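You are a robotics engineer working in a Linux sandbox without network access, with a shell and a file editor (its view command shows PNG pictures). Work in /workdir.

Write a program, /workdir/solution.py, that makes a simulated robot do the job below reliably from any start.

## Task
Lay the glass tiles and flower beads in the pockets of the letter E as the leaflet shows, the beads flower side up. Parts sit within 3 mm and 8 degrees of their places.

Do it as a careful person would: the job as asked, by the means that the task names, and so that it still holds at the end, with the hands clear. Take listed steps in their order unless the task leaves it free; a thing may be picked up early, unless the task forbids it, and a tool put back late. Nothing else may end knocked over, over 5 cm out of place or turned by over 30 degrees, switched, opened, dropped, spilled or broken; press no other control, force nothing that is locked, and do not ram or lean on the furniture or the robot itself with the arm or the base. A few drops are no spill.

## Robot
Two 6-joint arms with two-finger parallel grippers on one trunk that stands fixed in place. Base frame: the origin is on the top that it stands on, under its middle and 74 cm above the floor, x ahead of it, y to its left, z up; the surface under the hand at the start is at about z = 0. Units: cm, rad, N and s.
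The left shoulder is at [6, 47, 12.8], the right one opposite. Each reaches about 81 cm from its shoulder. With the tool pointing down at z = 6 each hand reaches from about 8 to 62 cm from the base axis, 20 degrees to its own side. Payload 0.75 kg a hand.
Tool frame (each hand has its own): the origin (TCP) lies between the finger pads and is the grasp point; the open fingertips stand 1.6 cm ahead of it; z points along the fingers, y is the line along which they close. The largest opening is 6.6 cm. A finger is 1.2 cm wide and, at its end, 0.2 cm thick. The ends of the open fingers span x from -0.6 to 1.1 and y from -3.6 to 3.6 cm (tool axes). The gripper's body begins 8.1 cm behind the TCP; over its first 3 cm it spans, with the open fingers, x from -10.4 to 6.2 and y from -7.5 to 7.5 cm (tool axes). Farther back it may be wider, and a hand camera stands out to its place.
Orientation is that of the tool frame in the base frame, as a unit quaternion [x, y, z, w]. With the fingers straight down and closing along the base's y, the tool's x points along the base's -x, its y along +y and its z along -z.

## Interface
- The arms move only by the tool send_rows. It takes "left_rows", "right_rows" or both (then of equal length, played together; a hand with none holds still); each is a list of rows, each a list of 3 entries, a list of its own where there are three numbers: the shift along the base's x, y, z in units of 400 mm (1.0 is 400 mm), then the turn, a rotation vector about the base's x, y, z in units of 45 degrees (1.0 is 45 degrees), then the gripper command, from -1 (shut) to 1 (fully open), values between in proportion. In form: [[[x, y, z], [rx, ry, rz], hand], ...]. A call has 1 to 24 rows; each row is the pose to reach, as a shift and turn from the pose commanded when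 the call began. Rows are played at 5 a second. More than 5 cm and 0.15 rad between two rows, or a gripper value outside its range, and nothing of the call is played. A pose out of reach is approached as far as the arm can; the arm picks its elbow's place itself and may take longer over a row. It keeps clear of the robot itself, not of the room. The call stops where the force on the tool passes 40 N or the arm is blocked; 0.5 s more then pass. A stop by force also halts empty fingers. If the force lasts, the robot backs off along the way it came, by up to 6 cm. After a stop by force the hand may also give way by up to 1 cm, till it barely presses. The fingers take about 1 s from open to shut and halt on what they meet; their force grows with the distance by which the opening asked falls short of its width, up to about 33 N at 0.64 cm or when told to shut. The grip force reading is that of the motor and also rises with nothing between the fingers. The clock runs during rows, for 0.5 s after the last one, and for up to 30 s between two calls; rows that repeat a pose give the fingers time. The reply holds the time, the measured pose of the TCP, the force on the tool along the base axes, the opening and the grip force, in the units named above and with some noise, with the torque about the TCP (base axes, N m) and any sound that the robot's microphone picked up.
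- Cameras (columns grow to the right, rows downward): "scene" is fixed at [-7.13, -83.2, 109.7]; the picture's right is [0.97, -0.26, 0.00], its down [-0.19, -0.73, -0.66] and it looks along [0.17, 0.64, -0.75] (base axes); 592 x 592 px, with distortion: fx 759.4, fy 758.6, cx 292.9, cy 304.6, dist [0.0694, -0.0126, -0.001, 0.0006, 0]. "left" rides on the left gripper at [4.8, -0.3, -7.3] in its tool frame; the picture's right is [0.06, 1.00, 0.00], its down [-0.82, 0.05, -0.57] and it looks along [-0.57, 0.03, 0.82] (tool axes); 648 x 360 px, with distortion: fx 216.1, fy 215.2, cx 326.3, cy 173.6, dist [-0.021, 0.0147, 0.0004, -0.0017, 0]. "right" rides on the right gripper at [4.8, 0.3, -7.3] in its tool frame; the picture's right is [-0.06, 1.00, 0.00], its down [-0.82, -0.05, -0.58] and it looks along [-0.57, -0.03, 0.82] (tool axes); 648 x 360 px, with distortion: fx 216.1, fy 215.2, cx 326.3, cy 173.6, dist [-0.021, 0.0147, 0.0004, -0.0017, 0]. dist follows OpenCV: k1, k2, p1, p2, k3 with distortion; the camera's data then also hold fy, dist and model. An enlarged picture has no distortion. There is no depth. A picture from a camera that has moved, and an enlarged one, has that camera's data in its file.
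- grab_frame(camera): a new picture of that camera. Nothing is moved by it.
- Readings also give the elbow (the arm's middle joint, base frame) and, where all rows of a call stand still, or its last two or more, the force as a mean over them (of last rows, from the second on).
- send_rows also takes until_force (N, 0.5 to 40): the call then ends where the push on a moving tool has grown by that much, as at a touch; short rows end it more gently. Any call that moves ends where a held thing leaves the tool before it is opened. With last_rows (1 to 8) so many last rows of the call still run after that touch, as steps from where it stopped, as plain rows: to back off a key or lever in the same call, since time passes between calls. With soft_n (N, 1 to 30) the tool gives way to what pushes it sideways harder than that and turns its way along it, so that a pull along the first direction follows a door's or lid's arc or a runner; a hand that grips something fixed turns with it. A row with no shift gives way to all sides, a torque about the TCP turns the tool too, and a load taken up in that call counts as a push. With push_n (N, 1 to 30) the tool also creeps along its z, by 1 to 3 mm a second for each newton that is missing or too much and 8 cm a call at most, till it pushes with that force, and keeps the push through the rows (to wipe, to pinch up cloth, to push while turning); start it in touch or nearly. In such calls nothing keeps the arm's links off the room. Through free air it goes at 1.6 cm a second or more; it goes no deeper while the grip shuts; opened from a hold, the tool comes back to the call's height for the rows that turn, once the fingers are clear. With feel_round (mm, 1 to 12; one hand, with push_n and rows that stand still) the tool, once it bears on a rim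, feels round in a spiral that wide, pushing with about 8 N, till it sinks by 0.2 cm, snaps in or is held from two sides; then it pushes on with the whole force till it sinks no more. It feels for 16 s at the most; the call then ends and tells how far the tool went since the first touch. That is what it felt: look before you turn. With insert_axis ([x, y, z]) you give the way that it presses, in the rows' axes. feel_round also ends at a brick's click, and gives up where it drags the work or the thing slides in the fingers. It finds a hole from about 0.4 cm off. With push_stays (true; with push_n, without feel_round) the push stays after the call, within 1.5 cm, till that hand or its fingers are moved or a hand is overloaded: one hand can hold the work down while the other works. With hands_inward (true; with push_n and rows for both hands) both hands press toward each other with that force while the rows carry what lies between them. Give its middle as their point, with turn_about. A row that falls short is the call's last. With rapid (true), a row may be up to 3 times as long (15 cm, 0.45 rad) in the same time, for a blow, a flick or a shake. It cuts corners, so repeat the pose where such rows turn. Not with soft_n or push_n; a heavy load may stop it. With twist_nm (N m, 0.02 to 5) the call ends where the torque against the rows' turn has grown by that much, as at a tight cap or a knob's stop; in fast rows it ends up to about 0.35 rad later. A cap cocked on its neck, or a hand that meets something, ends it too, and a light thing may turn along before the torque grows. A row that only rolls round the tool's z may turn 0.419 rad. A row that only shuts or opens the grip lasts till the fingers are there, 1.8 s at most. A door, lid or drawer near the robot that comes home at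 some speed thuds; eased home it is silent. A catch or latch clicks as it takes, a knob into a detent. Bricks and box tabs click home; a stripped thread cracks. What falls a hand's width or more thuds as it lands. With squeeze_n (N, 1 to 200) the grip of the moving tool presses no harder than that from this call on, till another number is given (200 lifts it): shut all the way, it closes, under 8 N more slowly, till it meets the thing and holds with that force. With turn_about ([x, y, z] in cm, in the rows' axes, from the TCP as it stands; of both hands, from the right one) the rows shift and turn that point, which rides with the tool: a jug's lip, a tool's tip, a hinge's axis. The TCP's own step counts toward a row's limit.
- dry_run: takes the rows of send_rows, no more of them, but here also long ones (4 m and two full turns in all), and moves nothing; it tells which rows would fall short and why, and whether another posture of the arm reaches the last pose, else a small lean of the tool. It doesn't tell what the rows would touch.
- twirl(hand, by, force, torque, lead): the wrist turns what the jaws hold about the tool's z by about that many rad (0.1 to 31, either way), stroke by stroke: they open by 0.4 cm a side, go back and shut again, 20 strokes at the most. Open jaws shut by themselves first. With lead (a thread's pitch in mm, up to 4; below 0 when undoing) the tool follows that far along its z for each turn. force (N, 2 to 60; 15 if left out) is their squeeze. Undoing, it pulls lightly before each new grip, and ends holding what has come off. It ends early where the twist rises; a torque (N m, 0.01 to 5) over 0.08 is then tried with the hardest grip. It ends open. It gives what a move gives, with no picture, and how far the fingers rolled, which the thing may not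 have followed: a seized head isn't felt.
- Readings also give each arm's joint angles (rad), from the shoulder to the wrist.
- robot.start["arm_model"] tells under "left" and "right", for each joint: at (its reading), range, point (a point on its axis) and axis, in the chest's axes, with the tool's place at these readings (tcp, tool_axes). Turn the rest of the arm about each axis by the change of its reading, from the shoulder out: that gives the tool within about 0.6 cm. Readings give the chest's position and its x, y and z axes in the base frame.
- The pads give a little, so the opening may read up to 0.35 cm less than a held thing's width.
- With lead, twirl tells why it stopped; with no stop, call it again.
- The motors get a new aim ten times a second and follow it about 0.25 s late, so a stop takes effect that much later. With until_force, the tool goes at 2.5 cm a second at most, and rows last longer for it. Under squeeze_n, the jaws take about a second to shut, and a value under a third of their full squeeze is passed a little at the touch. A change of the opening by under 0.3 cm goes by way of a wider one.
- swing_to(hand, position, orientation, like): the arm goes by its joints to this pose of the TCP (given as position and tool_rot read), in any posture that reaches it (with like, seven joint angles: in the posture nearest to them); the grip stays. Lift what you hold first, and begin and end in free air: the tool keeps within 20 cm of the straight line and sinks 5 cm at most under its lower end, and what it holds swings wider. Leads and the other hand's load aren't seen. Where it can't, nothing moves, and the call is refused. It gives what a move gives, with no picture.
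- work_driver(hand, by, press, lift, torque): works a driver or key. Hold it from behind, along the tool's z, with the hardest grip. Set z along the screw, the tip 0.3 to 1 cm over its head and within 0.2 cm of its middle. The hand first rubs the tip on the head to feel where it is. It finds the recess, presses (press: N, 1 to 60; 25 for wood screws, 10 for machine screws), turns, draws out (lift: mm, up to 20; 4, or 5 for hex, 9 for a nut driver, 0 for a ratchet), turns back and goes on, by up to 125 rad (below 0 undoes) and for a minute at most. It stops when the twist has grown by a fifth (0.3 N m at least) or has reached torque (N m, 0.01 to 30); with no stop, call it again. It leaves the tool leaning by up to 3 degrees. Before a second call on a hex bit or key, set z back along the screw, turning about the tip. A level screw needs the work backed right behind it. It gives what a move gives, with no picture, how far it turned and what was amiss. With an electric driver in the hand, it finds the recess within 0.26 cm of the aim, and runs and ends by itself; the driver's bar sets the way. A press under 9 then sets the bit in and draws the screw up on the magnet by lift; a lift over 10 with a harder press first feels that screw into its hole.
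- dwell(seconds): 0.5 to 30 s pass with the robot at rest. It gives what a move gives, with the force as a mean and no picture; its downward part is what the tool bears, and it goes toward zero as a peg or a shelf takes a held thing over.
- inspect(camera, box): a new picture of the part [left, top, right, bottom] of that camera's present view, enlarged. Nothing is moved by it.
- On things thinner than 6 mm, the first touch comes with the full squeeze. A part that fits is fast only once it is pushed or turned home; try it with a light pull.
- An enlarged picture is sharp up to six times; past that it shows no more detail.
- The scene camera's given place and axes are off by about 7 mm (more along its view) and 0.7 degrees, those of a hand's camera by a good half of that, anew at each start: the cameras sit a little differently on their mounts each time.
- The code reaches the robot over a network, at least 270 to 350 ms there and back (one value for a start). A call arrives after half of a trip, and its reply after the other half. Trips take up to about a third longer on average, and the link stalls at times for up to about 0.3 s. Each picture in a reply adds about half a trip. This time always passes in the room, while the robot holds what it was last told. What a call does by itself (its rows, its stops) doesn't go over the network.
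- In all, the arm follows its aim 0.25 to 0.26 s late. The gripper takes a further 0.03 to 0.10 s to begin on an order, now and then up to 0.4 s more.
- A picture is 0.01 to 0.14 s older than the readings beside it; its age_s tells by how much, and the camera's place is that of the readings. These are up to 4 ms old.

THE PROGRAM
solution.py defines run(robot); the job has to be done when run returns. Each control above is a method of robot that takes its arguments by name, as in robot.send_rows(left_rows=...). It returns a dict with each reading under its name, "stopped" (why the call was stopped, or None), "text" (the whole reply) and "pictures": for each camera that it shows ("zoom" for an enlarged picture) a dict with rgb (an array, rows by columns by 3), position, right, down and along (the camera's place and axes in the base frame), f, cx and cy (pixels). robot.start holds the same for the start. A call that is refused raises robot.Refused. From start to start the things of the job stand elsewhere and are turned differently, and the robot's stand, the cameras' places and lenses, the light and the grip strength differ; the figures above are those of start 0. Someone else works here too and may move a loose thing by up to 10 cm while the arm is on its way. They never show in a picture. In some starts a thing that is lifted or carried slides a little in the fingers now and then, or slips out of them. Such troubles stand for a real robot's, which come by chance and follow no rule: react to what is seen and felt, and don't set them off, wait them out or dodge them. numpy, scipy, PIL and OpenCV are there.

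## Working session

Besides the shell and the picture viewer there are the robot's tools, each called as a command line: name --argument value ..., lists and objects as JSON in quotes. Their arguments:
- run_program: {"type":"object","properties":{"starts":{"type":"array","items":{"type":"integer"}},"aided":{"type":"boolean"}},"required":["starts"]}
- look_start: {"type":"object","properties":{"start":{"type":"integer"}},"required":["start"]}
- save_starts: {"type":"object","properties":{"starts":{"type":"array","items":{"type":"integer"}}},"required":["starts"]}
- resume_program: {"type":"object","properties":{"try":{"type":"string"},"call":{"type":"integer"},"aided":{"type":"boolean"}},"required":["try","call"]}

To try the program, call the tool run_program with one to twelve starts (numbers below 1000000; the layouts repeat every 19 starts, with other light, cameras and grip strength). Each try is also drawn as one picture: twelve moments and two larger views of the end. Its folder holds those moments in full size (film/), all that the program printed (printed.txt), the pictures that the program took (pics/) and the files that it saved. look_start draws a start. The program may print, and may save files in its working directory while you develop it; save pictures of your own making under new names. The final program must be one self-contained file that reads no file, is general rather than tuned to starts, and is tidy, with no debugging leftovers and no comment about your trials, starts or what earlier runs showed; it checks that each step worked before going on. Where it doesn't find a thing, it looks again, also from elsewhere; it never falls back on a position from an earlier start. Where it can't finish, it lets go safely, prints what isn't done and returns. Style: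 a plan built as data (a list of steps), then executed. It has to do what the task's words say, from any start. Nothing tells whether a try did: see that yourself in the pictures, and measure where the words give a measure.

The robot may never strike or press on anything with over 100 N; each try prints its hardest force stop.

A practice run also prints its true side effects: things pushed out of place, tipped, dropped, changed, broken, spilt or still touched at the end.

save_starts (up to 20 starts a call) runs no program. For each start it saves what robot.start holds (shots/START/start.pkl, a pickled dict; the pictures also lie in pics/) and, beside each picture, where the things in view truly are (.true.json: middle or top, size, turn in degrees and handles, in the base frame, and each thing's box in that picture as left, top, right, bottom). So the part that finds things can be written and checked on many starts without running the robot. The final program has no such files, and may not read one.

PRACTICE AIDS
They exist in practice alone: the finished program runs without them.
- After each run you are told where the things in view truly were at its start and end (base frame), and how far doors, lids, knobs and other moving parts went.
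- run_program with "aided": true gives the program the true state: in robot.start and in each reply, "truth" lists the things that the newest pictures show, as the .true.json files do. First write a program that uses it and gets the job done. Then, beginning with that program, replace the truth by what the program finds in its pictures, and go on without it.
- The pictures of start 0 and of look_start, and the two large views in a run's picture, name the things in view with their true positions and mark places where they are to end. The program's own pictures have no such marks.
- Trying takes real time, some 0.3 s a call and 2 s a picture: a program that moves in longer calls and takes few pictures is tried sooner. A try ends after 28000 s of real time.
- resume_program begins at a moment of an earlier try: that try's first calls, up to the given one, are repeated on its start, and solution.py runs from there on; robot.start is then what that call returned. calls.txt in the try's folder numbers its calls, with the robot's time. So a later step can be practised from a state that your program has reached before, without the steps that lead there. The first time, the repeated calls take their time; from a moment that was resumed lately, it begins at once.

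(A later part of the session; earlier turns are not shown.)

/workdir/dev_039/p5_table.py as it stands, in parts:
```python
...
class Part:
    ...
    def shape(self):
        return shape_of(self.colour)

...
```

```bash
cd /workdir && sed -n 1230,1540p solution.py
```

```text
        pic.pose = pic.pose @ self.scene_error
        return pic

    # finding the letter and the leaflet

    def find_letter(self, pic, least):
        """Search a whole picture for the letter."""
        hidden = self.hand_mask(pic)
        fits = [fit_letter(pic, inv(pic.pose) @ guess, 1.0, hidden, self.table.filled) for guess in letter_guesses(pic, hidden)]
        fit = max(fits, key=lambda fit: fit.found * fit.share)
        if fit.share < least or fit.found < 80:
            return False
        self.table.letter = pic.grounded(fit.pose, LETTER_TOP)
        return True

    def hand_mask(self, pic):
        """The pixels that the fingers and what they hold cover."""
        held = [carry(self.load.seen, 1.05 * self.load.shape.corners)] if self.load and pic.fingers else []
        return pic.mask(pic.fingers + held, 3)

    def track_letter(self, pic, doubt):
        """The letter's pose in a hand's picture, or None if it is not where it was."""
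        guess, hidden = inv(pic.pose) @ self.table.letter, self.hand_mask(pic)
        fit = (seek_letter if doubt > 1.5 else fit_letter)(pic, guess, doubt, hidden, self.table.filled)
        if fit.share < 0.8 and doubt < 1.5:
            fit = fit_letter(pic, guess, 1.5, hidden, self.table.filled)
        if fit.share < 0.65 or fit.found < 25 or apart(pic.pose @ fit.pose, self.table.letter) > max(1.8, doubt - 2.2):
            return None
        self.table.letter = pic.grounded(fit.pose, LETTER_TOP)
        return fit.pose

    def sight_letter(self, pic, arm, doubt):
        """The letter's pose in a hand's picture. If it is gone, it is looked for from high up and with the scene camera."""
        seen = self.track_letter(pic, doubt)
        if seen is not None:
            return seen
        for turn in (0, 1.0, -1.0):
            if self.find_letter(self.view([arm], self.table.letter[:3, 3], 20, turn), 0.7):
                raise Trouble('the letter had been moved')
            self.park(arm)
            if self.find_letter(self.scene(), 0.5):
                raise Trouble('the letter had been moved')
        raise Trouble('the letter is not to be seen')

    def overviews(self):
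        """Pictures of the whole table: the scene camera's, then the hands' from high up."""
        yield self.scenes[-1]
        for arm in self.arms:
            for lean in (0, 0.4):
                arm.sweep([38, 0.9 * arm.sign, 30, 0, lean])
                yield arm.look(WIDE_BOX)
            arm.sweep(REST)

    def get_bearings(self):
        """Draw the arms back, and find the letter and the leaflet behind it."""
        self.scenes.append(self.scene())
        for arm in self.arms:
            arm.sweep(REST)
        self.scenes.append(self.scene())
        table = self.table
        for pic in self.overviews():
            if table.letter is None:
                self.find_letter(pic, 0.5)
            if table.letter is not None and table.leaflet is None:
                fit = fit_leaflet(pic, inv(pic.pose) @ shift(*table.letter[:2, 3] + [18, 0]), 20, self.hand_mask(pic))
                if fit.found > 50 and fit.share > 0.4:
                    table.leaflet = level(pic.pose @ fit.pose, 0)
            if table.leaflet is not None:
                return
        raise Trouble('the letter or the leaflet is not to be seen')

    def calibrate(self, arm):
        """Learn from three views of the letter where the fingertips and the camera truly are. Each view helps the next."""
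        arm.views, pics, askance = [], [], 0.4 * np.sin(2 * self.setbacks)
        for height, turn in ((11, 0), (9, -0.8), (7, 0.8)):
            pics.append(self.view([arm], self.table.letter[:3, 3], height, turn * arm.sign + askance))
            fingers = fit_fingers(pics, arm.tip_as_given, arm.width)
            if fingers.share > 0.6:
                arm.tip_in_camera = fingers.pose
            arm.views.append((arm.tool(), self.sight_letter(arm.placed(pics[-1]), arm, 6)))
            letter = fit_errors([arm], self.table.letter)
            if letter is None:
                raise Trouble('the views of the letter do not agree')
            self.table.letter = letter
        if fingers.share <= 0.6:
            raise Trouble('the fingertips are not to be seen')
        arm.letter = letter

    def match_hands(self):
        """Make the two arms agree on where the letter is. One that saw it before it was moved looks again."""
        for arm in self.arms:
            self.sight_letter(self.view([arm], self.table.letter[:3, 3], 9), arm, 6)
            if apart(self.table.letter, arm.letter) > 0.5 or abs(yaw_of(inv(arm.letter) @ self.table.letter)) > 0.03:
                self.calibrate(arm)
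        letter = fit_errors(self.arms, self.table.letter)
        self.table.letter = self.table.letter if letter is None else letter

    def measure_leaflet(self):
        """Correct the leaflet's place with a hand's camera, in a view where the fingers leave its sides free."""
        table = self.table
        for (height, turn), arm in product(((22, -1.0), (28, -0.4), (28, -1.5)), self.arms):
            pic = self.view([arm], table.letter[:3, 3] + [6, 0, 0], height, turn * arm.sign, box=WHOLE_BOX)
            fit = fit_leaflet(pic, inv(pic.pose) @ table.leaflet, 15, self.hand_mask(pic))
            if fit.found > 90 and fit.share > 0.65:
                table.leaflet = level(pic.pose @ fit.pose, 0)
                return
        raise Trouble('the edges of the leaflet are not to be seen')

    # finding the parts

    def take_stock(self):
        """Set the scene camera right by the letter, and list the parts that it shows."""
        for arm in self.arms:
            self.park(arm)
        pic = self.scene()
        expected = inv(pic.pose) @ self.table.letter
        fit = fit_letter(pic, expected, 8.0, self.hand_mask(pic))
        turn = np.cross(*(T[:3, 3] / norm(T[:3, 3]) for T in (fit.pose, expected)))
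        if fit.share > 0.6 and fit.found > 80 and norm(turn) < 0.06:
            self.scene_error = twist(np.r_[0, 0, 0, turn])
        self.scenes[1:] = [pic]
        for pic in self.scenes[::-1]:
            pic.pose = pic.pose @ self.scene_error
            self.note_parts(pic)

    def note_parts(self, pic, spared=None):
        """Bring the list of loose parts up to date with a picture. A spared part stays on it, seen or not."""
        table = self.table
        view = Overview(pic, 0.9, 0.25, table.covered(pic) | self.hand_mask(pic))
        spots = [(xy, colour) for xy, colour in view.spots() if min(norm(xy - arm.shoulder[:2]) for arm in self.arms) < 72]
        for xy, colour in spots:
            part = min(table.loose, key=lambda part: part.distance(xy), default=None)
            if part is None or part.distance(xy) > 2.4:
                doubtful = colour == 'white' or not pic.fingers
                if not doubtful or all(norm(xy - empty) > 2.4 for empty in self.empty_spots):
                    table.loose.append(Part(colour, shift(*xy)))
            elif pic.fingers and view.shows(xy, 1.2) and (not part.measured or part.colour == 'white' != colour):
                part.pose, part.measured = shift(*xy), False
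                part.colour = part.colour if colour == 'white' else colour
        for part in table.loose[:]:
            unseen = part is not spared and all(part.distance(xy) > 2.4 for xy, _ in spots)
            if pic.fingers and not part.measured and unseen and view.shows(part.pose[:2, 3], 3.0):
                table.loose.remove(part)

    def strike_off(self, part):
        self.table.loose.remove(part)
        self.empty_spots.append(part.pose[:2, 3])

    def listed(self, colour):
        return [part for part in self.table.loose if part.colour == colour]

    def lookouts(self):
        """Where a search looks, from what height and with what turn. After a search in vain, the views differ."""
        offset, askance = 6 * rot_z(2.4 * self.searches)[0] * bool(self.searches), 0.8 * np.sin(2 * self.searches)
        last_place, self.last_place = self.last_place, None
        yield from ((last_place, 16, turn) for turn in (0, 1.5, -1.5) if last_place is not None)
        yield from ((spot + offset, 22, askance) for spot in grid([22, 36, 6, 50], [12, 35, -12, -35], [0]))
        for part in sorted(self.table.loose, key=lambda part: part.colour != 'white'):      # glare can bleach any colour
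            if not part.measured:
                yield part.pose[:3, 3], 8, askance

    def search(self, colour):
        """Look over the table until a loose part of this colour turns up."""
        for number, (target, height, turn) in enumerate(self.lookouts()):
            try:
                self.note_parts(self.view(self.arms, target, height, turn))
            except Trouble:
                self.recover()
            if number % 4 == 0 and not self.listed(colour):
                self.note_parts(self.scene())
            if self.listed(colour):
                return
        self.searches += 1
        self.empty_spots, self.lost = [], (colour, self.table.letter[:3, 3])
        raise Trouble(f'no {colour} part is to be seen')

    def measure(self, pic, part, doubt):
        """Fit a loose part in a hand's picture. Tells whether it is there and of the colour that it seemed to have."""
        hidden, guess = pic.mask(pic.fingers, 2), inv(pic.pose) @ part.pose
        if part.measured:
            spans, shapes = (doubt, doubt, doubt / 2, 0.12), [part.shape]
        else:
            spans, shapes, guess = (1.0, 1.0, 0, np.pi / 4), [TILE, BEAD], guess @ shift(z=0.2)
        fits = [(fit_part(pic, guess, shape, spans, hidden), shape) for shape in shapes]
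        fit, shape = max(fits, key=lambda pair: pair[0].score)
        if not part.astray and part.pose[2, 3] < LETTER_TOP / 2:
            fit = fit_lying(pic, fit, shape, hidden)
        colour = part_colour(pic, fit.pose, shape, hidden)
        if fit.share + outlined(pic, fit.pose, shape, hidden) < 1.2 or not colour or shape is not shape_of(colour):
            self.last_place = part.pose[:3, 3]
            if part.astray or any(part.distance(spot) < 1.5 for spot in self.empty_spots):
                self.lost = part.colour, self.last_place
            self.strike_off(part)
            return False
        turn = np.angle(petals(pic, fit.pose)) / 8 if shape.round and not part.astray else 0
        part.seen = fit.pose @ flat(0, 0, 0, turn)
        part.pose = pic.pose @ part.seen if part.astray else level(pic.pose @ part.seen)
        expected, part.colour, part.measured = part.colour, colour, True
        return colour == expected

    def find_lost(self):
        """Look for the part that has fallen or sits badly. It may lie anyhow, and on the letter too."""
        (colour, near), table, self.lost = self.lost, self.table, None
        for height, turn in ((10, 0), (20, 1.5)):
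            pic = self.view(self.arms, np.r_[near[:2], LETTER_TOP], height, turn)
            if apart(shift(*near), table.letter) < 20:
                self.track_letter(pic, 1.0)
            for middle in table.strays(pic, colour, near):
                part = self.examine(colour, middle)
                if part:
                    return part
        self.last_place = near * [1, 1, 0]

    def examine(self, colour, middle):
        """Fit a part of any attitude in two close pictures."""
        table, shape, found = self.table, shape_of(colour), []
        pics = [self.view(self.arms, middle, 6.5, turn, ASLANT / 2, AHEAD_BOX) for turn in (1.2, -1.2)]
        for pic, second in (pics, pics[::-1]):
            hidden, hidden_second = pic.mask(pic.fingers, 2), second.mask(second.fingers, 2)
            sight = next((spot for spot in table.strays(pic, colour, middle) if norm(spot - middle) < 2.5), middle)
            for fit in fit_anyhow(pic, inv(pic.pose) @ shift(*sight), shape, hidden):
                place = pic.pose @ fit.pose
                if (table.can_lie(place, shape) and outlined(pic, fit.pose, shape, hidden) > 0.8
                        and part_colour(pic, fit.pose, shape, hidden) == colour):
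                    other = fit_edges(second, inv(second.pose) @ place, shape.edges, (0.15, 0.15, 0.15, 0.02, 0.02, 0.02),
                                      (8, 5, 3, 2), 0.02, hidden=hidden_second)
                    upright = face_up(pic, fit.pose, shape) or face_up(second, other.pose, shape)
                    found.append(((fit.score + other.score) / 2, place, upright))
        score, place, upright = max(found, key=lambda match: match[0], default=(0, np.eye(4), False))
        if score < 0.42 or any(norm((place - other)[:3, 3]) < 0.8 for other in table.places(colour)):
            return None
        part = Part(colour, place)
        part.measured, part.astray, part.upright = True, True, upright
        table.loose = [other for other in table.loose if other.measured or other.distance(place[:2, 3]) > 2] + [part]
        return part

    # choosing

    def picks(self, part):
        """The holds on a loose part. A tile in a tight place may also be taken off its middle."""
        period = np.pi if tilt_of(part.pose) > 0.6 else part.shape.period if part.measured else np.pi / 4
        lack = self.table.obstacles(but=part)
        found = holds(self.arms, part.pose, period, lack)
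        if (found and found[0].cost < 2.5) or part.shape.round or part.astray:
            return found
        return holds(self.arms, part.pose, period, lack, (0, 0.6, -0.6))

    def drops(self, pocket):
        return holds(self.arms, self.table.seat(pocket), shape_of(COLOURS[pocket]).period, self.table.obstacles(letter=False))

    def choose(self, pocket):
        """The loose part for this pocket that leaves the best ones for the other pockets of its colour."""
        colour = COLOURS[pocket]
        if not self.listed(colour):
            self.search(colour)
        parts = self.listed(colour)
        pockets = [pocket] + [p for p in COLOURS if COLOURS[p] == colour and p != pocket and p not in self.table.filled]
        picks, drops = [self.picks(part) for part in parts], [self.drops(p) for p in pockets]
        costs = np.array([[effort(pick, drop) + 3 * part.failures for part, pick in zip(parts, picks)] for drop in drops])
        costs[0] -= 2 * NO_WAY
        return parts[linear_sum_assignment(costs)[1][0]]

    def ways(self, part, pocket):
        """The holds on a part, the best first, each with whether it serves the pocket too."""
        picks, drops = self.picks(part), self.drops(pocket)
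        direct = [(cost, pick, True) for cost, pick, _ in pairs(picks, drops)]
        relayed = [(pick.cost + RELAY_COST + (drops[0].cost if drops else 0), pick, False) for pick in picks]
        ways = {}
        for _, pick, serves in sorted(direct + relayed, key=lambda way: way[0] + 4 * part.shuns(way[1])):
            ways.setdefault(id(pick), (pick, serves))
        return list(ways.values())

    # handling

    def fetch(self, pocket):
        """Choose a part for a pocket, look at it closely and pick it up."""
        if self.lost:
            self.find_lost()
        part = next((part for part in self.table.loose if part.astray), None) or self.choose(pocket)
        if part.astray and part.upright and part.colour == COLOURS[pocket] and self.table.holds(pocket, part.pose):
            self.table.loose.remove(part)
            return self.table.filled.append(pocket)
        part.failures += 1
        if not part.astray and not self.look_over(part, pocket):
            return
        last_resort = [(hold, False) for hold in askew_holds(self.arms, part.pose, self.table.obstacles(but=part))]
        for hold, serves in self.ways(part, pocket)[:8] + last_resort:
            hold.arm.opening = hold.opening
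            a_little_nearer = shift(*rot_z(hold.arm.polar(hold.tip)[1]) @ [-0.3, 0, 0]) @ hold.tip
            if self.go(hold.arm, over(hold, hold.tip, 2.4), a_little_nearer):
                part.shunned.append(yaw_of(hold.tip))
                self.reach_round(part, hold)
                return self.lift(part, hold, serves and not part.astray)
        part.astray = False
        raise Trouble('the part is out of reach')

    def look_over(self, part, pocket):
        """Measure a part and what stands round it from close by. Tells whether it is there and suits the pocket."""
        table, ways, part.measured = self.table, self.ways(part, pocket), False
        if part.failures > 4:
            self.strike_off(part)
            return False
        pic = self.view([ways[0][0].arm] if ways else self.arms, part.pose[:3, 3] + [0, 0, 0.6], 8)
        if table.from_letter(part.pose[:3, 3]) < 4:
            self.track_letter(pic, 1.0)
        self.note_parts(pic, part)
        if not self.measure(pic, part, 1.0):
            return False
        part.tray = Overview(pic, TRAY_HIGH, 0.12, table.covered(pic)).tray_beside(part.pose[:2, 3])
        return part.colour == COLOURS[pocket]
```

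```bash
cd /workdir && sed -n 1540,1822p solution.py
```

```text
    def sight_part(self, part, hold, doubt):
        """Look at a part from between the fingers, and tell where their tips have to go."""
        if not self.measure(hold.arm.look(CLOSE_BOX), part, doubt):
            raise Trouble('the part is not where it was')
        return grip_pose(part.pose, yaw_of(hold.tip if hold.askew else part.pose), hold.lean, hold.offset)

    def reach_round(self, part, hold):
        """Lower the fingers round a part, looking as they go down. If they rest on something, they are narrowed."""
        arm = hold.arm
        part.pose = turned_like(part.pose, yaw_of(hold.tip), part.shape.period)
        tip = self.sight_part(part, hold, 0.9)
        arm.step(over(hold, tip, 1.1), turn=True)
        for opening, leeway in ((hold.opening, 0.13), (AMPLE if hold.askew else NARROW - 0.1, 0.32)):
            arm.opening = opening
            arm.settle(over(hold, tip, 1.0), (opening - 2.2) / 5, 0.4, 3)
            if (arm.tip() - tip)[2, 3] > 1.45:
                raise Trouble('something is in the way of the fingers')
            for _ in range(2):
                arm.settle(tip, 0.2, 0.09, 2)
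                tip = self.sight_part(part, hold, 0.3)
                miss = (arm.tip() - tip)[:3, 3]
                if norm(miss[:2]) < 0.3 and -0.13 < miss[2] < leeway:
                    return
        raise Trouble('the fingers do not get round the part')

    def lift(self, part, hold, ready):
        """Shut the fingers and lift the part. They square it to themselves, unless they catch it by its corners."""
        arm = hold.arm
        arm.grip(SHUT)
        too_wide = arm.width > 2 * PART_HALF + 0.05
        if too_wide and not hold.askew:
            arm.grip(ROOMY)
            raise Trouble('the fingers have caught more than the part')
        self.table.loose.remove(part)
        self.load, part.arm, part.ready, part.failures = part, arm, ready, 0
        x, _, z = carry(part.held, [0, 0, PART_HIGH / 2])
        skew = yaw_of(part.pose) - yaw_of(arm.tip()) if hold.askew and (too_wide or part.shape.round) else 0
        part.seen = arm.tip_in_camera @ pose(rot_y(np.pi + part.lean), (x, 0, z)) @ flat(0, 0, -PART_HIGH / 2, skew)
        arm.step(over(hold, arm.tip(), 2.5))
        self.check_load()

    def check_load(self):
        """Make sure that the part is still held, and see how it sits in the fingers."""
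        part = self.load
        if not part.arm.holding():
            raise Trouble('the part is not in the fingers')
        pic = part.arm.look(CLOSE_BOX)
        fit = fit_held(pic, part.seen, part.shape, pic.mask(pic.fingers, 1))
        if fit.share > 0.55:
            part.seen = fit.pose
        elif not part.arm.still_holding():
            raise Trouble('the part has slipped out')
        if fit.share <= 0.55 or not part.held_well():
            part.ready = False

    def carrying_look(self):
        """A wide picture from the carrying hand. If the part has slid in the fingers, it is measured afresh."""
        part, arm = self.load, self.load.arm
        pic = arm.look(WIDE_BOX)
        fit = fit_edges(pic, part.seen, part.shape.sunk.details, (0.2, 0.1, 0.005, 0.005, 0.005, 0.03), (3, 2, 2), 0.02,
                        hidden=pic.mask(pic.fingers, 1))
        if not arm.holding() or fit.share < 0.65 or norm((fit.pose - part.seen)[:3, 3]) > 0.05:
            self.check_load()
        return pic

    def bringing(self, place, height, turn=True):
        """The tip pose that brings the held part to a height over a place."""
        held = self.load.held
        axes = place if turn else self.load.arm.tip() @ held
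        return pose(axes[:3, :3], place[:3, 3] + [0, 0, height]) @ inv(held)

    def sight_pocket(self, pocket, doubt):
        """The pose of a pocket's seat as the carrying hand sees it, and the held part's pose in that seat's frame."""
        part, arm = self.load, self.load.arm
        pic = self.carrying_look()
        letter = self.sight_letter(pic, arm, doubt)
        seat = turned_like(pic.pose @ letter @ seat_in_letter(pocket), yaw_of(pic.pose @ part.seen), part.shape.period)
        return seat, untwist(inv(seat) @ pic.pose @ part.seen)

    def insert(self, pocket):
        """Carry the held part over its pocket, line it up by sight, set it in and let go."""
        part, arm, lack = self.load, self.load.arm, self.table.obstacles(letter=False)
        options = puts(part, self.table.seat(pocket), lack)[:4]
        put = next((put for put in options if self.go(arm, shift(z=2.2) @ put.tip)), None)
        lean, lowered, bias = part.lean, 0, np.zeros(2)
        for attempt in range(20 if put else 0):
            seat, miss = self.sight_pocket(pocket, 0.5 if attempt else 4)
            height, askew = miss[2], norm(miss[3:])
            if not part.ready:
                return
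            if lowered and height + PART_HALF * norm(miss[3:5]) < 0.32 and np.abs(miss[:2]).max() < 0.17:
                if height > 0.1:
                    arm.step(self.bringing(seat, -0.03, turn=False), touching=True)
                self.release(put.opening)
                self.table.filled.append(pocket)
                if not self.verdicts(arm.look(WIDE_BOX), [pocket])[pocket]:
                    self.confirm(pocket)
                return
            if abs(part.lean - lean) > 0.1:
                raise Trouble('the part has swung in the fingers')
            if lowered and height < POCKET_DEPTH + 0.08:      # it rests on the rim: aim off the other way
                bias = np.clip(0.7 * bias - 0.5 * miss[:2], -0.09, 0.09)
            seat, off = seat @ shift(*bias), np.abs(miss[:2] - bias).max()
            aligned = off < (0.105 if attempt < 8 else 0.14) and askew < 0.05 and height < 1.1
            lowered = lowered + 1 if aligned and lowered < 2 else 0
            if lowered:
                arm.step(self.bringing(seat, 0.22 - 0.12 * lowered, turn=False), touching=True)
            elif askew > 0.05 or off > 0.45 or height > 2:
                arm.step(self.bringing(seat, 1.45), turn=True)
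            else:
                arm.step(self.bringing(seat, 0.75, turn=False))
        part.ready = False
        raise Trouble('the part does not go into its pocket')

    def release(self, opening):
        arm, self.load = self.load.arm, None
        arm.grip(opening)
        arm.step(shift(z=2.4) @ arm.tip())

    def grounds(self, arm, middle):
        """Maps of the table round a point: from the scene camera, then from this hand's."""
        for turn in (None, 0, 1.5, -1.5):
            pic = self.scenes[-1] if turn is None else self.view([arm], middle, 18, turn)
            yield Overview(pic, 0, 0.25, self.table.covered(pic) | self.hand_mask(pic))

    def free_places(self, drops, tilt, lack):
        """Spots on the bare table for the held part, each with the way to put it there. The handiest come first."""
        part, arm, table, options = self.load, self.load.arm, self.table, {}
        middle = np.mean([arm.shoulder] + [drop.arm.shoulder for drop in drops[:1]], 0) * [0, 0.45, 0] + [18, 0, 0]
        spots = [spot for spot in grid(np.arange(10, 45, 3.0), np.arange(-36, 37, 3.0), [0])
                 if lack(pointing(spot + [0, 0, GRIP_HEIGHT], 0), WIDEST) < 0.1 and table.room(spot) > 5.5]
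        spots.sort(key=lambda spot: norm(spot - middle))
        for ground in self.grounds(arm, middle):
            ways = ((spot, put) for spot in spots if ground.plain(spot[:2])
                    for put in puts(part, flat(*spot, yaw_of(table.letter)), lack, tilt)[:1])
            for spot, put in islice(ways, 24):
                picks = holds(self.arms, flat(*spot, yaw_of(table.letter)), part.shape.period, lack)
                options[tuple(spot)] = put.cost + (effort(picks, drops) if drops else 0), spot, put
            if any(cost < RELAY_COST for cost, _, _ in options.values()):
                break
        return [(spot, put) for _, spot, put in sorted(options.values(), key=lambda option: option[0])]

    def set_down(self, pocket=None):
        """Lay the held part on the table, from where it goes well into its pocket; failing that, where it came from."""
        part, arm, table, lack = self.load, self.load.arm, self.table, self.table.obstacles()
        lean, tilt = part.lean, part.lean - np.clip(part.lean, *LEAN_RANGE)
        options = [(spot, put, 4.5) for spot, put in self.free_places(self.drops(pocket) if pocket else [], tilt, lack)[:8]]
        options += [(part.pose[:3, 3], put, 2.8) for put in puts(part, level(part.pose), lack, tilt)[:2]]
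        for spot, put, room in options:
            place = put.tip @ part.held
            above = [shift(z=6) @ put.tip @ shift(x=back) for back in (3, 0)]
            if not any(np.isfinite(arm.strain(tip)) and self.go(arm, tip) for tip in above):
                continue
            self.note_parts(self.carrying_look())
            if abs(part.lean - lean) > 0.1:
                raise Trouble('the part has swung in the fingers')
            if table.room(spot) > room and self.go(arm, self.bringing(place, 1.5)):
                arm.step(self.bringing(place, 0.7), turn=True)
                for height in (0, -0.2):
                    arm.step(self.bringing(place, height, turn=False), touching=True)
                table.loose.append(Part(part.colour, level(arm.tip() @ part.held, 0)))
                return self.release(ROOMY)
        raise Trouble('there is no room to lay the part down')

    # checking

    def verdicts(self, pic, pockets):
        """For each of these pockets, whether a picture shows it well filled. None if it does not tell."""
        letter = self.track_letter(pic, 0.5)
        return {pocket: None if letter is None else judge_seat(pic, letter @ seat_in_letter(pocket), COLOURS[pocket])
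                for pocket in pockets}

    def confirm(self, pocket):
        """Look at a filled pocket from several sides. If the part sits badly, the pocket counts as empty again."""
        verdicts = []
        for turn in (0, 1.2, -1.2, 2.2):
            top = carry(self.table.seat(pocket), [0, 0, PART_HIGH])
            verdicts.append(self.verdicts(self.view(self.arms, top, 5.5, turn, ASLANT), [pocket])[pocket])
            if verdicts[-1]:
                return
        if verdicts.count(False) > 1:
            self.table.filled.remove(pocket)
            self.lost = COLOURS[pocket], self.table.seat(pocket)[:3, 3]
            raise Trouble('the part does not sit in its pocket')

    # the steps

    def fill(self, pocket):
        """Get the right part into a pocket, by way of the table if one hand cannot do it alone."""
        for _ in range(10):
            if pocket in self.table.filled:
                return
            if not self.load:
                self.fetch(pocket)
            elif self.load.ready and self.load.colour == COLOURS[pocket]:
                self.insert(pocket)
            else:
                self.set_down(pocket)
        raise Trouble('the pocket is still empty')

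    def review(self):
        """Look over all the pockets once more."""
        table = self.table
        for row in (0, 3, 6):
            pic = self.view(self.arms, carry(table.letter, pocket_at((row, 1.5))), 7, slant=ASLANT / 2)
            verdicts = self.verdicts(pic, [pocket for pocket in table.filled if pocket not in self.reviewed])
            self.reviewed += [pocket for pocket in verdicts if verdicts[pocket]]

    def put_right(self, pocket):
        """Take a closer look at a pocket that did not pass the review, and fill it if need be."""
        if pocket in self.table.filled and pocket not in self.reviewed:
            self.confirm(pocket)
        self.fill(pocket)

    def empty_hands(self):
        if self.load:
            self.set_down()

    def recover(self):
        """After a trouble: note a lost part, lift the hands clear, and draw back an arm that stands awkwardly."""
        self.trouble, self.setbacks = None, self.setbacks + 1
        if self.load and not self.load.arm.still_holding():
            self.lost, self.load = (self.load.colour, self.load.arm.tip()[:3, 3]), None
        for arm, straight_up in product(self.arms, (True, False)):
            tip, rise = arm.tip(), CRUISE - arm.tip()[2, 3]
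            if rise > (0.5 if straight_up else 1.2):
                with suppress(Trouble, self.robot.Refused):
                    arm.step(shift(z=rise) @ tip if straight_up else tip @ shift(z=-rise))
        for arm in self.arms:
            if np.isinf(arm.strain(arm.tip())):
                with suppress(Trouble, self.robot.Refused):
                    self.park(arm)


# ------------------------------------------------------------------ the plan

Step = namedtuple('Step', 'stage name action args')


def make_plan(job):
    """The steps in their order. If the preparing fails or the work keeps failing, only the ending is left."""
    return ([Step('prepare', 'find the letter and the leaflet', job.get_bearings, ())]
            + [Step('prepare', f'calibrate the {arm.side} hand', job.calibrate, (arm,)) for arm in job.arms]
            + [Step('prepare', 'match the two hands', job.match_hands, ()),
               Step('work', 'measure the leaflet', job.measure_leaflet, ()),
               Step('work', 'list the parts', job.take_stock, ())]
            + [Step('work', f'lay {describe(pocket)}', job.fill, (pocket,)) for pocket in COLOURS]
            + [Step('work', 'review the pockets', job.review, ())]
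            + [Step('work', f'put right {describe(pocket)}', job.put_right, (pocket,)) for pocket in COLOURS]
            + [Step('end', 'empty the hands', job.empty_hands, ())]
            + [Step('end', f'draw the {arm.side} hand back', job.park, (arm,)) for arm in job.arms])


def describe(pocket):
    kind = 'bead' if COLOURS[pocket] in BEADS else 'tile'
    return f'the {COLOURS[pocket]} {kind} of row {pocket[0] + 1}, column {pocket[1] + 1}'


def carry_out(job, step):
    """Take a step, afresh after each trouble. Tells whether it has succeeded."""
    for _ in range(6):
        try:
            if job.trouble:
                job.recover()
            step.action(*step.args)
            return True
        except Exception as trouble:
            job.trouble = trouble
    print(f'Could not {step.name}: {job.trouble}.')
    return False


def run(robot):
    job, prepared, failures_in_a_row = Job(robot), True, 0
    for step in make_plan(job):
        if (prepared and failures_in_a_row < 4) or step.stage == 'end':
            succeeded = carry_out(job, step)
            prepared = prepared and (succeeded or step.stage != 'prepare')
            failures_in_a_row = 0 if succeeded else failures_in_a_row + 1
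    for pocket in COLOURS:
        if pocket not in job.table.filled:
            print(f'Not done: {describe(pocket)} does not sit in its pocket.')
```

```bash
cd /workdir && grep -n "# DEV" dev/p[0-6]*.py | wc -l; grep -n -A6 "def look(self, box)" dev/p4_arm.py; cat dev/p9_dev.py | head -80; awk 'length>125' solution.py | wc -l; awk 'length>120' solution.py | wc -l
```

```text
50
100:    def look(self, box):
101-        """An enlarged picture from the hand's camera."""
102-        pic = self.placed(Picture(self.robot.inspect(camera=self.side, box=box)['pictures']['zoom']))
103-        keep(pic, self)  # DEV
104-        return pic
105-
106-    def placed(self, pic):


import pickle, time, traceback
DEV = dict(clock=0.0, pics=[], job=None, t0=time.process_time())
np.set_printoptions(precision=2, suppress=True, linewidth=200)


def log(*args):
    text = ' '.join('%.2f' % a if isinstance(a, float) else str(a) for a in args)
    with open('log.txt', 'a') as f:
        f.write('%6.1f p%d %s\n' % (DEV['clock'], len(DEV['pics']) - 1, text))


def keep(pic, arm=None, reply={}):
    t = DEV['job'].table
    e = dict(f=pic.f, centre=pic.centre, pose=pic.pose.copy(), letter=t.letter, leaflet=t.leaflet, filled=list(t.filled),
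             loose=[(p.colour, p.pose, p.measured) for p in t.loose], clock=DEV['clock'])
    if arm:
        e.update(side=arm.side, tool=arm.tool(), tip=pic.pose @ arm.tip_in_camera, tic=arm.tip_in_camera, width=arm.width, errors=arm.errors,
                 seen=DEV['job'].load.seen if DEV['job'].load else None, truth=reply.get('truth'))
    DEV['pics'].append(e)
    if len(DEV['pics']) % 10 == 0:
        dump()


def dump():
    pickle.dump(DEV['pics'], open('log.pkl', 'wb'))


def deg(T):
    return untwist(T) * [10, 10, 10, 57.3, 57.3, 57.3]


real_run = run


def run(robot):
    try:
        real_run(robot)
    except Exception:
        log(traceback.format_exc())
        print(traceback.format_exc()[-900:])
    log('cpu', time.process_time() - DEV['t0'])
    dump()
9
29
```

View /workdir/start0/pics/000_scene.png

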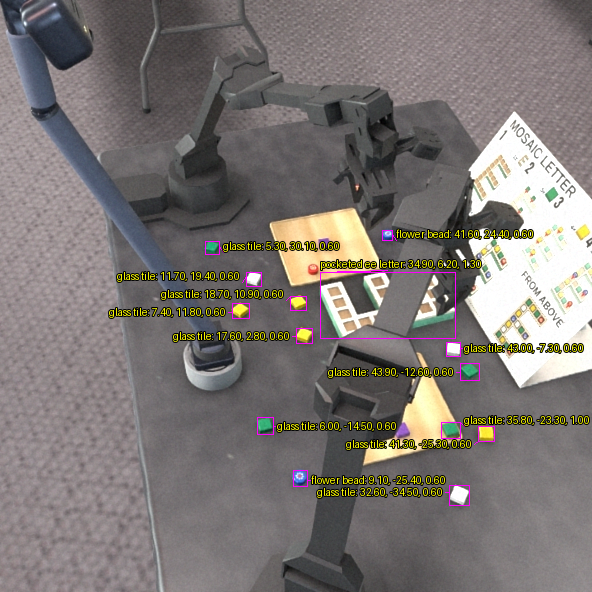

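```bash
cd /workdir && ls pics | head -60; ls runs/039_start300001/pics | head -30; grep -n "leaflet" runs/039_start300001/log.txt | head
```

```text
scenes0.png
scenes12.png
scenes18.png
scenes6.png
v.png
v1.png
000_left.json
000_left.png
000_right.json
000_right.png
000_scene.json
000_scene.png
001_zoom.json
001_zoom.png
005_zoom.json
005_zoom.png
009_zoom.json
009_zoom.png
012_zoom.json
012_zoom.png
016_zoom.json
016_zoom.png
022_zoom.json
022_zoom.png
026_zoom.json
026_zoom.png
030_zoom.json
030_zoom.png
036_zoom.json
036_zoom.png
042_zoom.json
042_zoom.png
049_zoom.json
049_zoom.png
055_zoom.json
055_zoom.png
1:   0.0 p-1 ===== find the letter and the leaflet
3:   7.0 p1 leaflet 96 0.64 [530.85 184.01   0.     0.     0.     3.22]
42:  55.4 p9 ===== measure the leaflet
45:  64.7 p10 leaflet by hand 53 0.79 [ -6.54 113.5    0.23   0.29  -0.12   1.65]
48:  73.3 p11 leaflet by hand 155 1.00 [-5.77  1.99  2.03  0.02  0.37  2.23]
```

```bash
cd /workdir && python3 - <<'E'
import cv2,glob,numpy as np
fs=sorted(glob.glob('runs/039_start300001/pics/*_zoom.png'))
ims=[cv2.imread(f) for f in fs[10:12]]
print([i.shape for i in ims])
im=np.vstack([cv2.resize(i,None,fx=1300/i.shape[1],fy=1300/i.shape[1],interpolation=cv2.INTER_CUBIC) for i in ims])
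cv2.imwrite('pics/v.png',im)
E
```

```text
[(359, 648, 3), (359, 648, 3)]
```

View /workdir/pics/v.png

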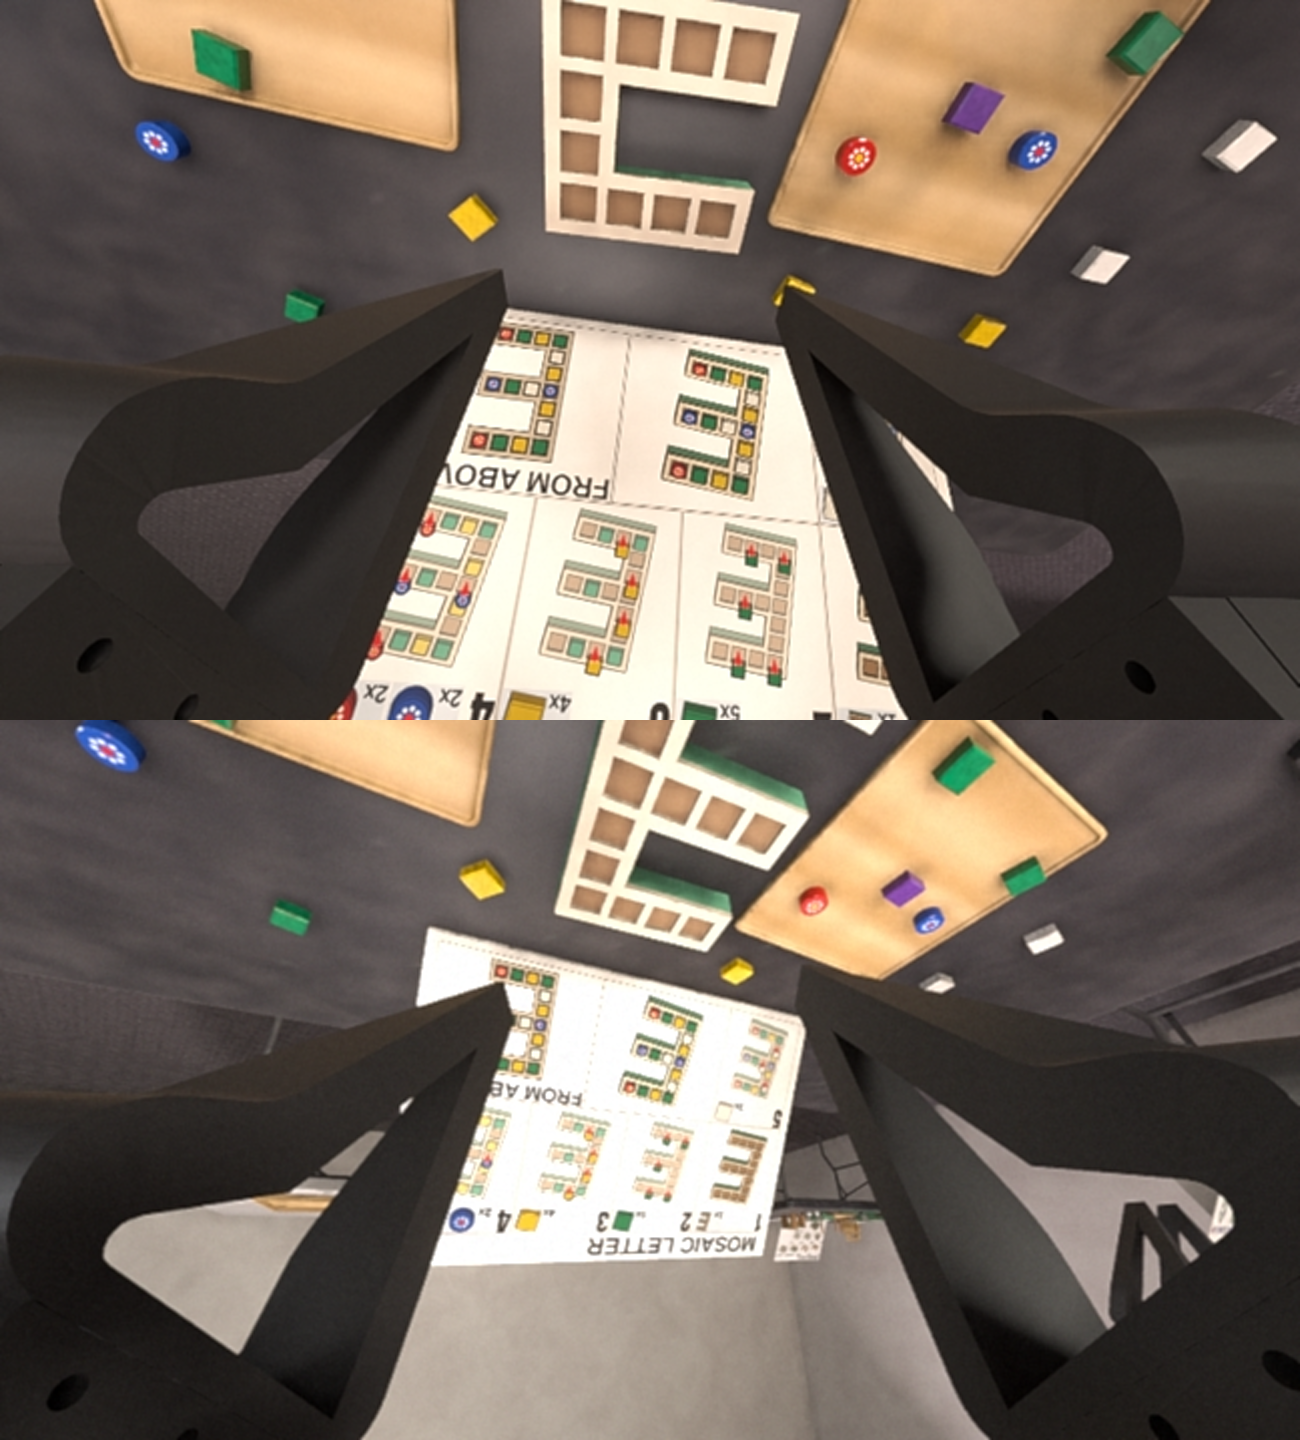

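```bash
cd /workdir && awk 'length>120 {print FILENAME": "FNR": "length": "$0}' dev/p[0-6]*.py | grep -v "# DEV"
```

```text
dev/p2_vision.py: 35: 126:                 cv2.fillConvexPoly(mask, cv2.convexHull(np.round(self.pixels(np.vstack([ahead] + cuts))).astype(np.int32)), 1)
dev/p2_vision.py: 144: 123:     return Fit(T, int((miss < 1).sum()), np.mean(miss < 1), np.mean(np.exp(-miss ** 2) * np.tanh(mid[best] / (3 * floor))))
dev/p3_models.py: 62: 124:     best = max(fits, key=lambda fit: fit.found * fit.share * max(0.85, 1 - 0.3 * norm(((fit.pose - guess) @ pivot)[:3, 3])))
dev/p3_models.py: 63: 132:     return best if careful else fit_edges(pic, best.pose, model, [0.1, 0.1, 0.3, 0.015, 0.015, 0.03], ranges[2:], 0.1, True, hidden)
dev/p3_models.py: 111: 123:     blade = [(x, y, 0) for x in (-0.5, 0.5) for y in (0, 0.15)] + [(x, y, -4.5) for x in (-2.15, 1.4) for y in (0.47, 2.2)]
dev/p3_models.py: 112: 122:     root = [(x, y, -4.4) for x in (-2.2, 1.0) for y in (0.5, 4.6)] + [(x, y, -6.2) for x in (-2.5, 1.4) for y in (0.5, 5)]
dev/p3_models.py: 117: 121:     """The tip frame in the camera's frame, from the fingertips' outline. It is most in doubt along the line of sight."""
dev/p3b_parts.py: 17: 121:     """A prism with bevelled edges. Its frame lies in the middle of its underside; sunk in a pocket, it shows no foot."""
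dev/p3b_parts.py: 128: 122:         close, shifts = nearby(poses[best], np.minimum(1.01 * steps, np.add(spans, 0.01)) * turning, steps / [3, 3, 3, 2])
dev/p3b_parts.py: 137: 128:     """The fit of a part that lies on the table or in a tray, tried again at those heights: a bevel can pass for the outline."""
dev/p3b_parts.py: 184: 132:     if lead < -0.03 or fit.score < 0.45 or part_colour(pic, fit.pose, shape, hidden) != colour or not face_up(pic, fit.pose, shape):
dev/p3b_parts.py: 199: 131:                 scores = score_poses(pic, places @ attitude, shape.edges(middle @ attitude)[::3], 0.1 * per_cm, 0.3, hidden=hidden)
dev/p3b_parts.py: 202: 135:     return [fit_edges(pic, start, shape.edges, (0.5, 0.5, 0.5, 0.15, 0.15, 1e-4 if shape.round else 0.15), ranges, 0.02, hidden=hidden)
dev/p3b_parts.py: 259: 124:         inner, outer = (cv2.filter2D(np.float32(match), -1, disc / disc.sum()) for disc in (self.disc(0.9), self.disc(2.4)))
dev/p3b_parts.py: 294: 125:     detail = [cv2.GaussianBlur(pale * seen, (0, 0), size) / (cv2.GaussianBlur(seen, (0, 0), size) + 1e-6) for size in (1, 5)]
dev/p4_arm.py: 56: 125:         return np.array([self.sign * waist, upper - ELBOW_BEND, elbow + ELBOW_BEND, self.sign * np.arctan2(M[1, 2], M[0, 2]),
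dev/p4_arm.py: 83: 121:         return np.array([np.hypot(x, y), bearing, tip[2, 3], wrap(yaw_of(tip) - bearing), np.arctan2(axis[0], -axis[2])])
dev/p4_arm.py: 218: 121:         """Open or shut the fingers. Most of the joints' slack is let out, so that the arm neither creeps nor presses."""
dev/p5_table.py: 201: 122:     """The last resort very near a shoulder or very far: leaning all the way along the arm, however the part is turned."""
dev/p5_table.py: 247: 126:             tight = max([lack(shift(z=-0.7 - droop(out)) @ tip, max(arm.opening, 2.2)) for tip, out in aloft[:-1]], default=0)
dev/p6_job.py: 71: 128:         fits = [fit_letter(pic, inv(pic.pose) @ guess, 1.0, hidden, self.table.filled) for guess in letter_guesses(pic, hidden)]
dev/p6_job.py: 97: 124:         """The letter's pose in a hand's picture. If it is gone, it is looked for from high up and with the scene camera."""
dev/p6_job.py: 138: 123:         """Learn from three views of the letter where the fingertips and the camera truly are. Each view helps the next."""
dev/p6_job.py: 201: 123:         spots = [(xy, colour) for xy, colour in view.spots() if min(norm(xy - arm.shoulder[:2]) for arm in self.arms) < 72]
dev/p6_job.py: 232: 121:         for part in sorted(self.table.loose, key=lambda part: part.colour != 'white'):      # glare can bleach any colour
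dev/p6_job.py: 302: 122:                     other = fit_edges(second, inv(second.pose) @ place, shape.edges, (0.15, 0.15, 0.15, 0.02, 0.02, 0.02),
dev/p6_job.py: 327: 126:         return holds(self.arms, self.table.seat(pocket), shape_of(COLOURS[pocket]).period, self.table.obstacles(letter=False))
dev/p6_job.py: 337: 122:         costs = np.array([[effort(pick, drop) + 3 * part.failures for part, pick in zip(parts, picks)] for drop in drops])
dev/p6_job.py: 551: 124:         options = [(spot, put, 4.5) for spot, put in self.free_places(self.drops(pocket) if pocket else [], tilt, lack)[:8]]
```

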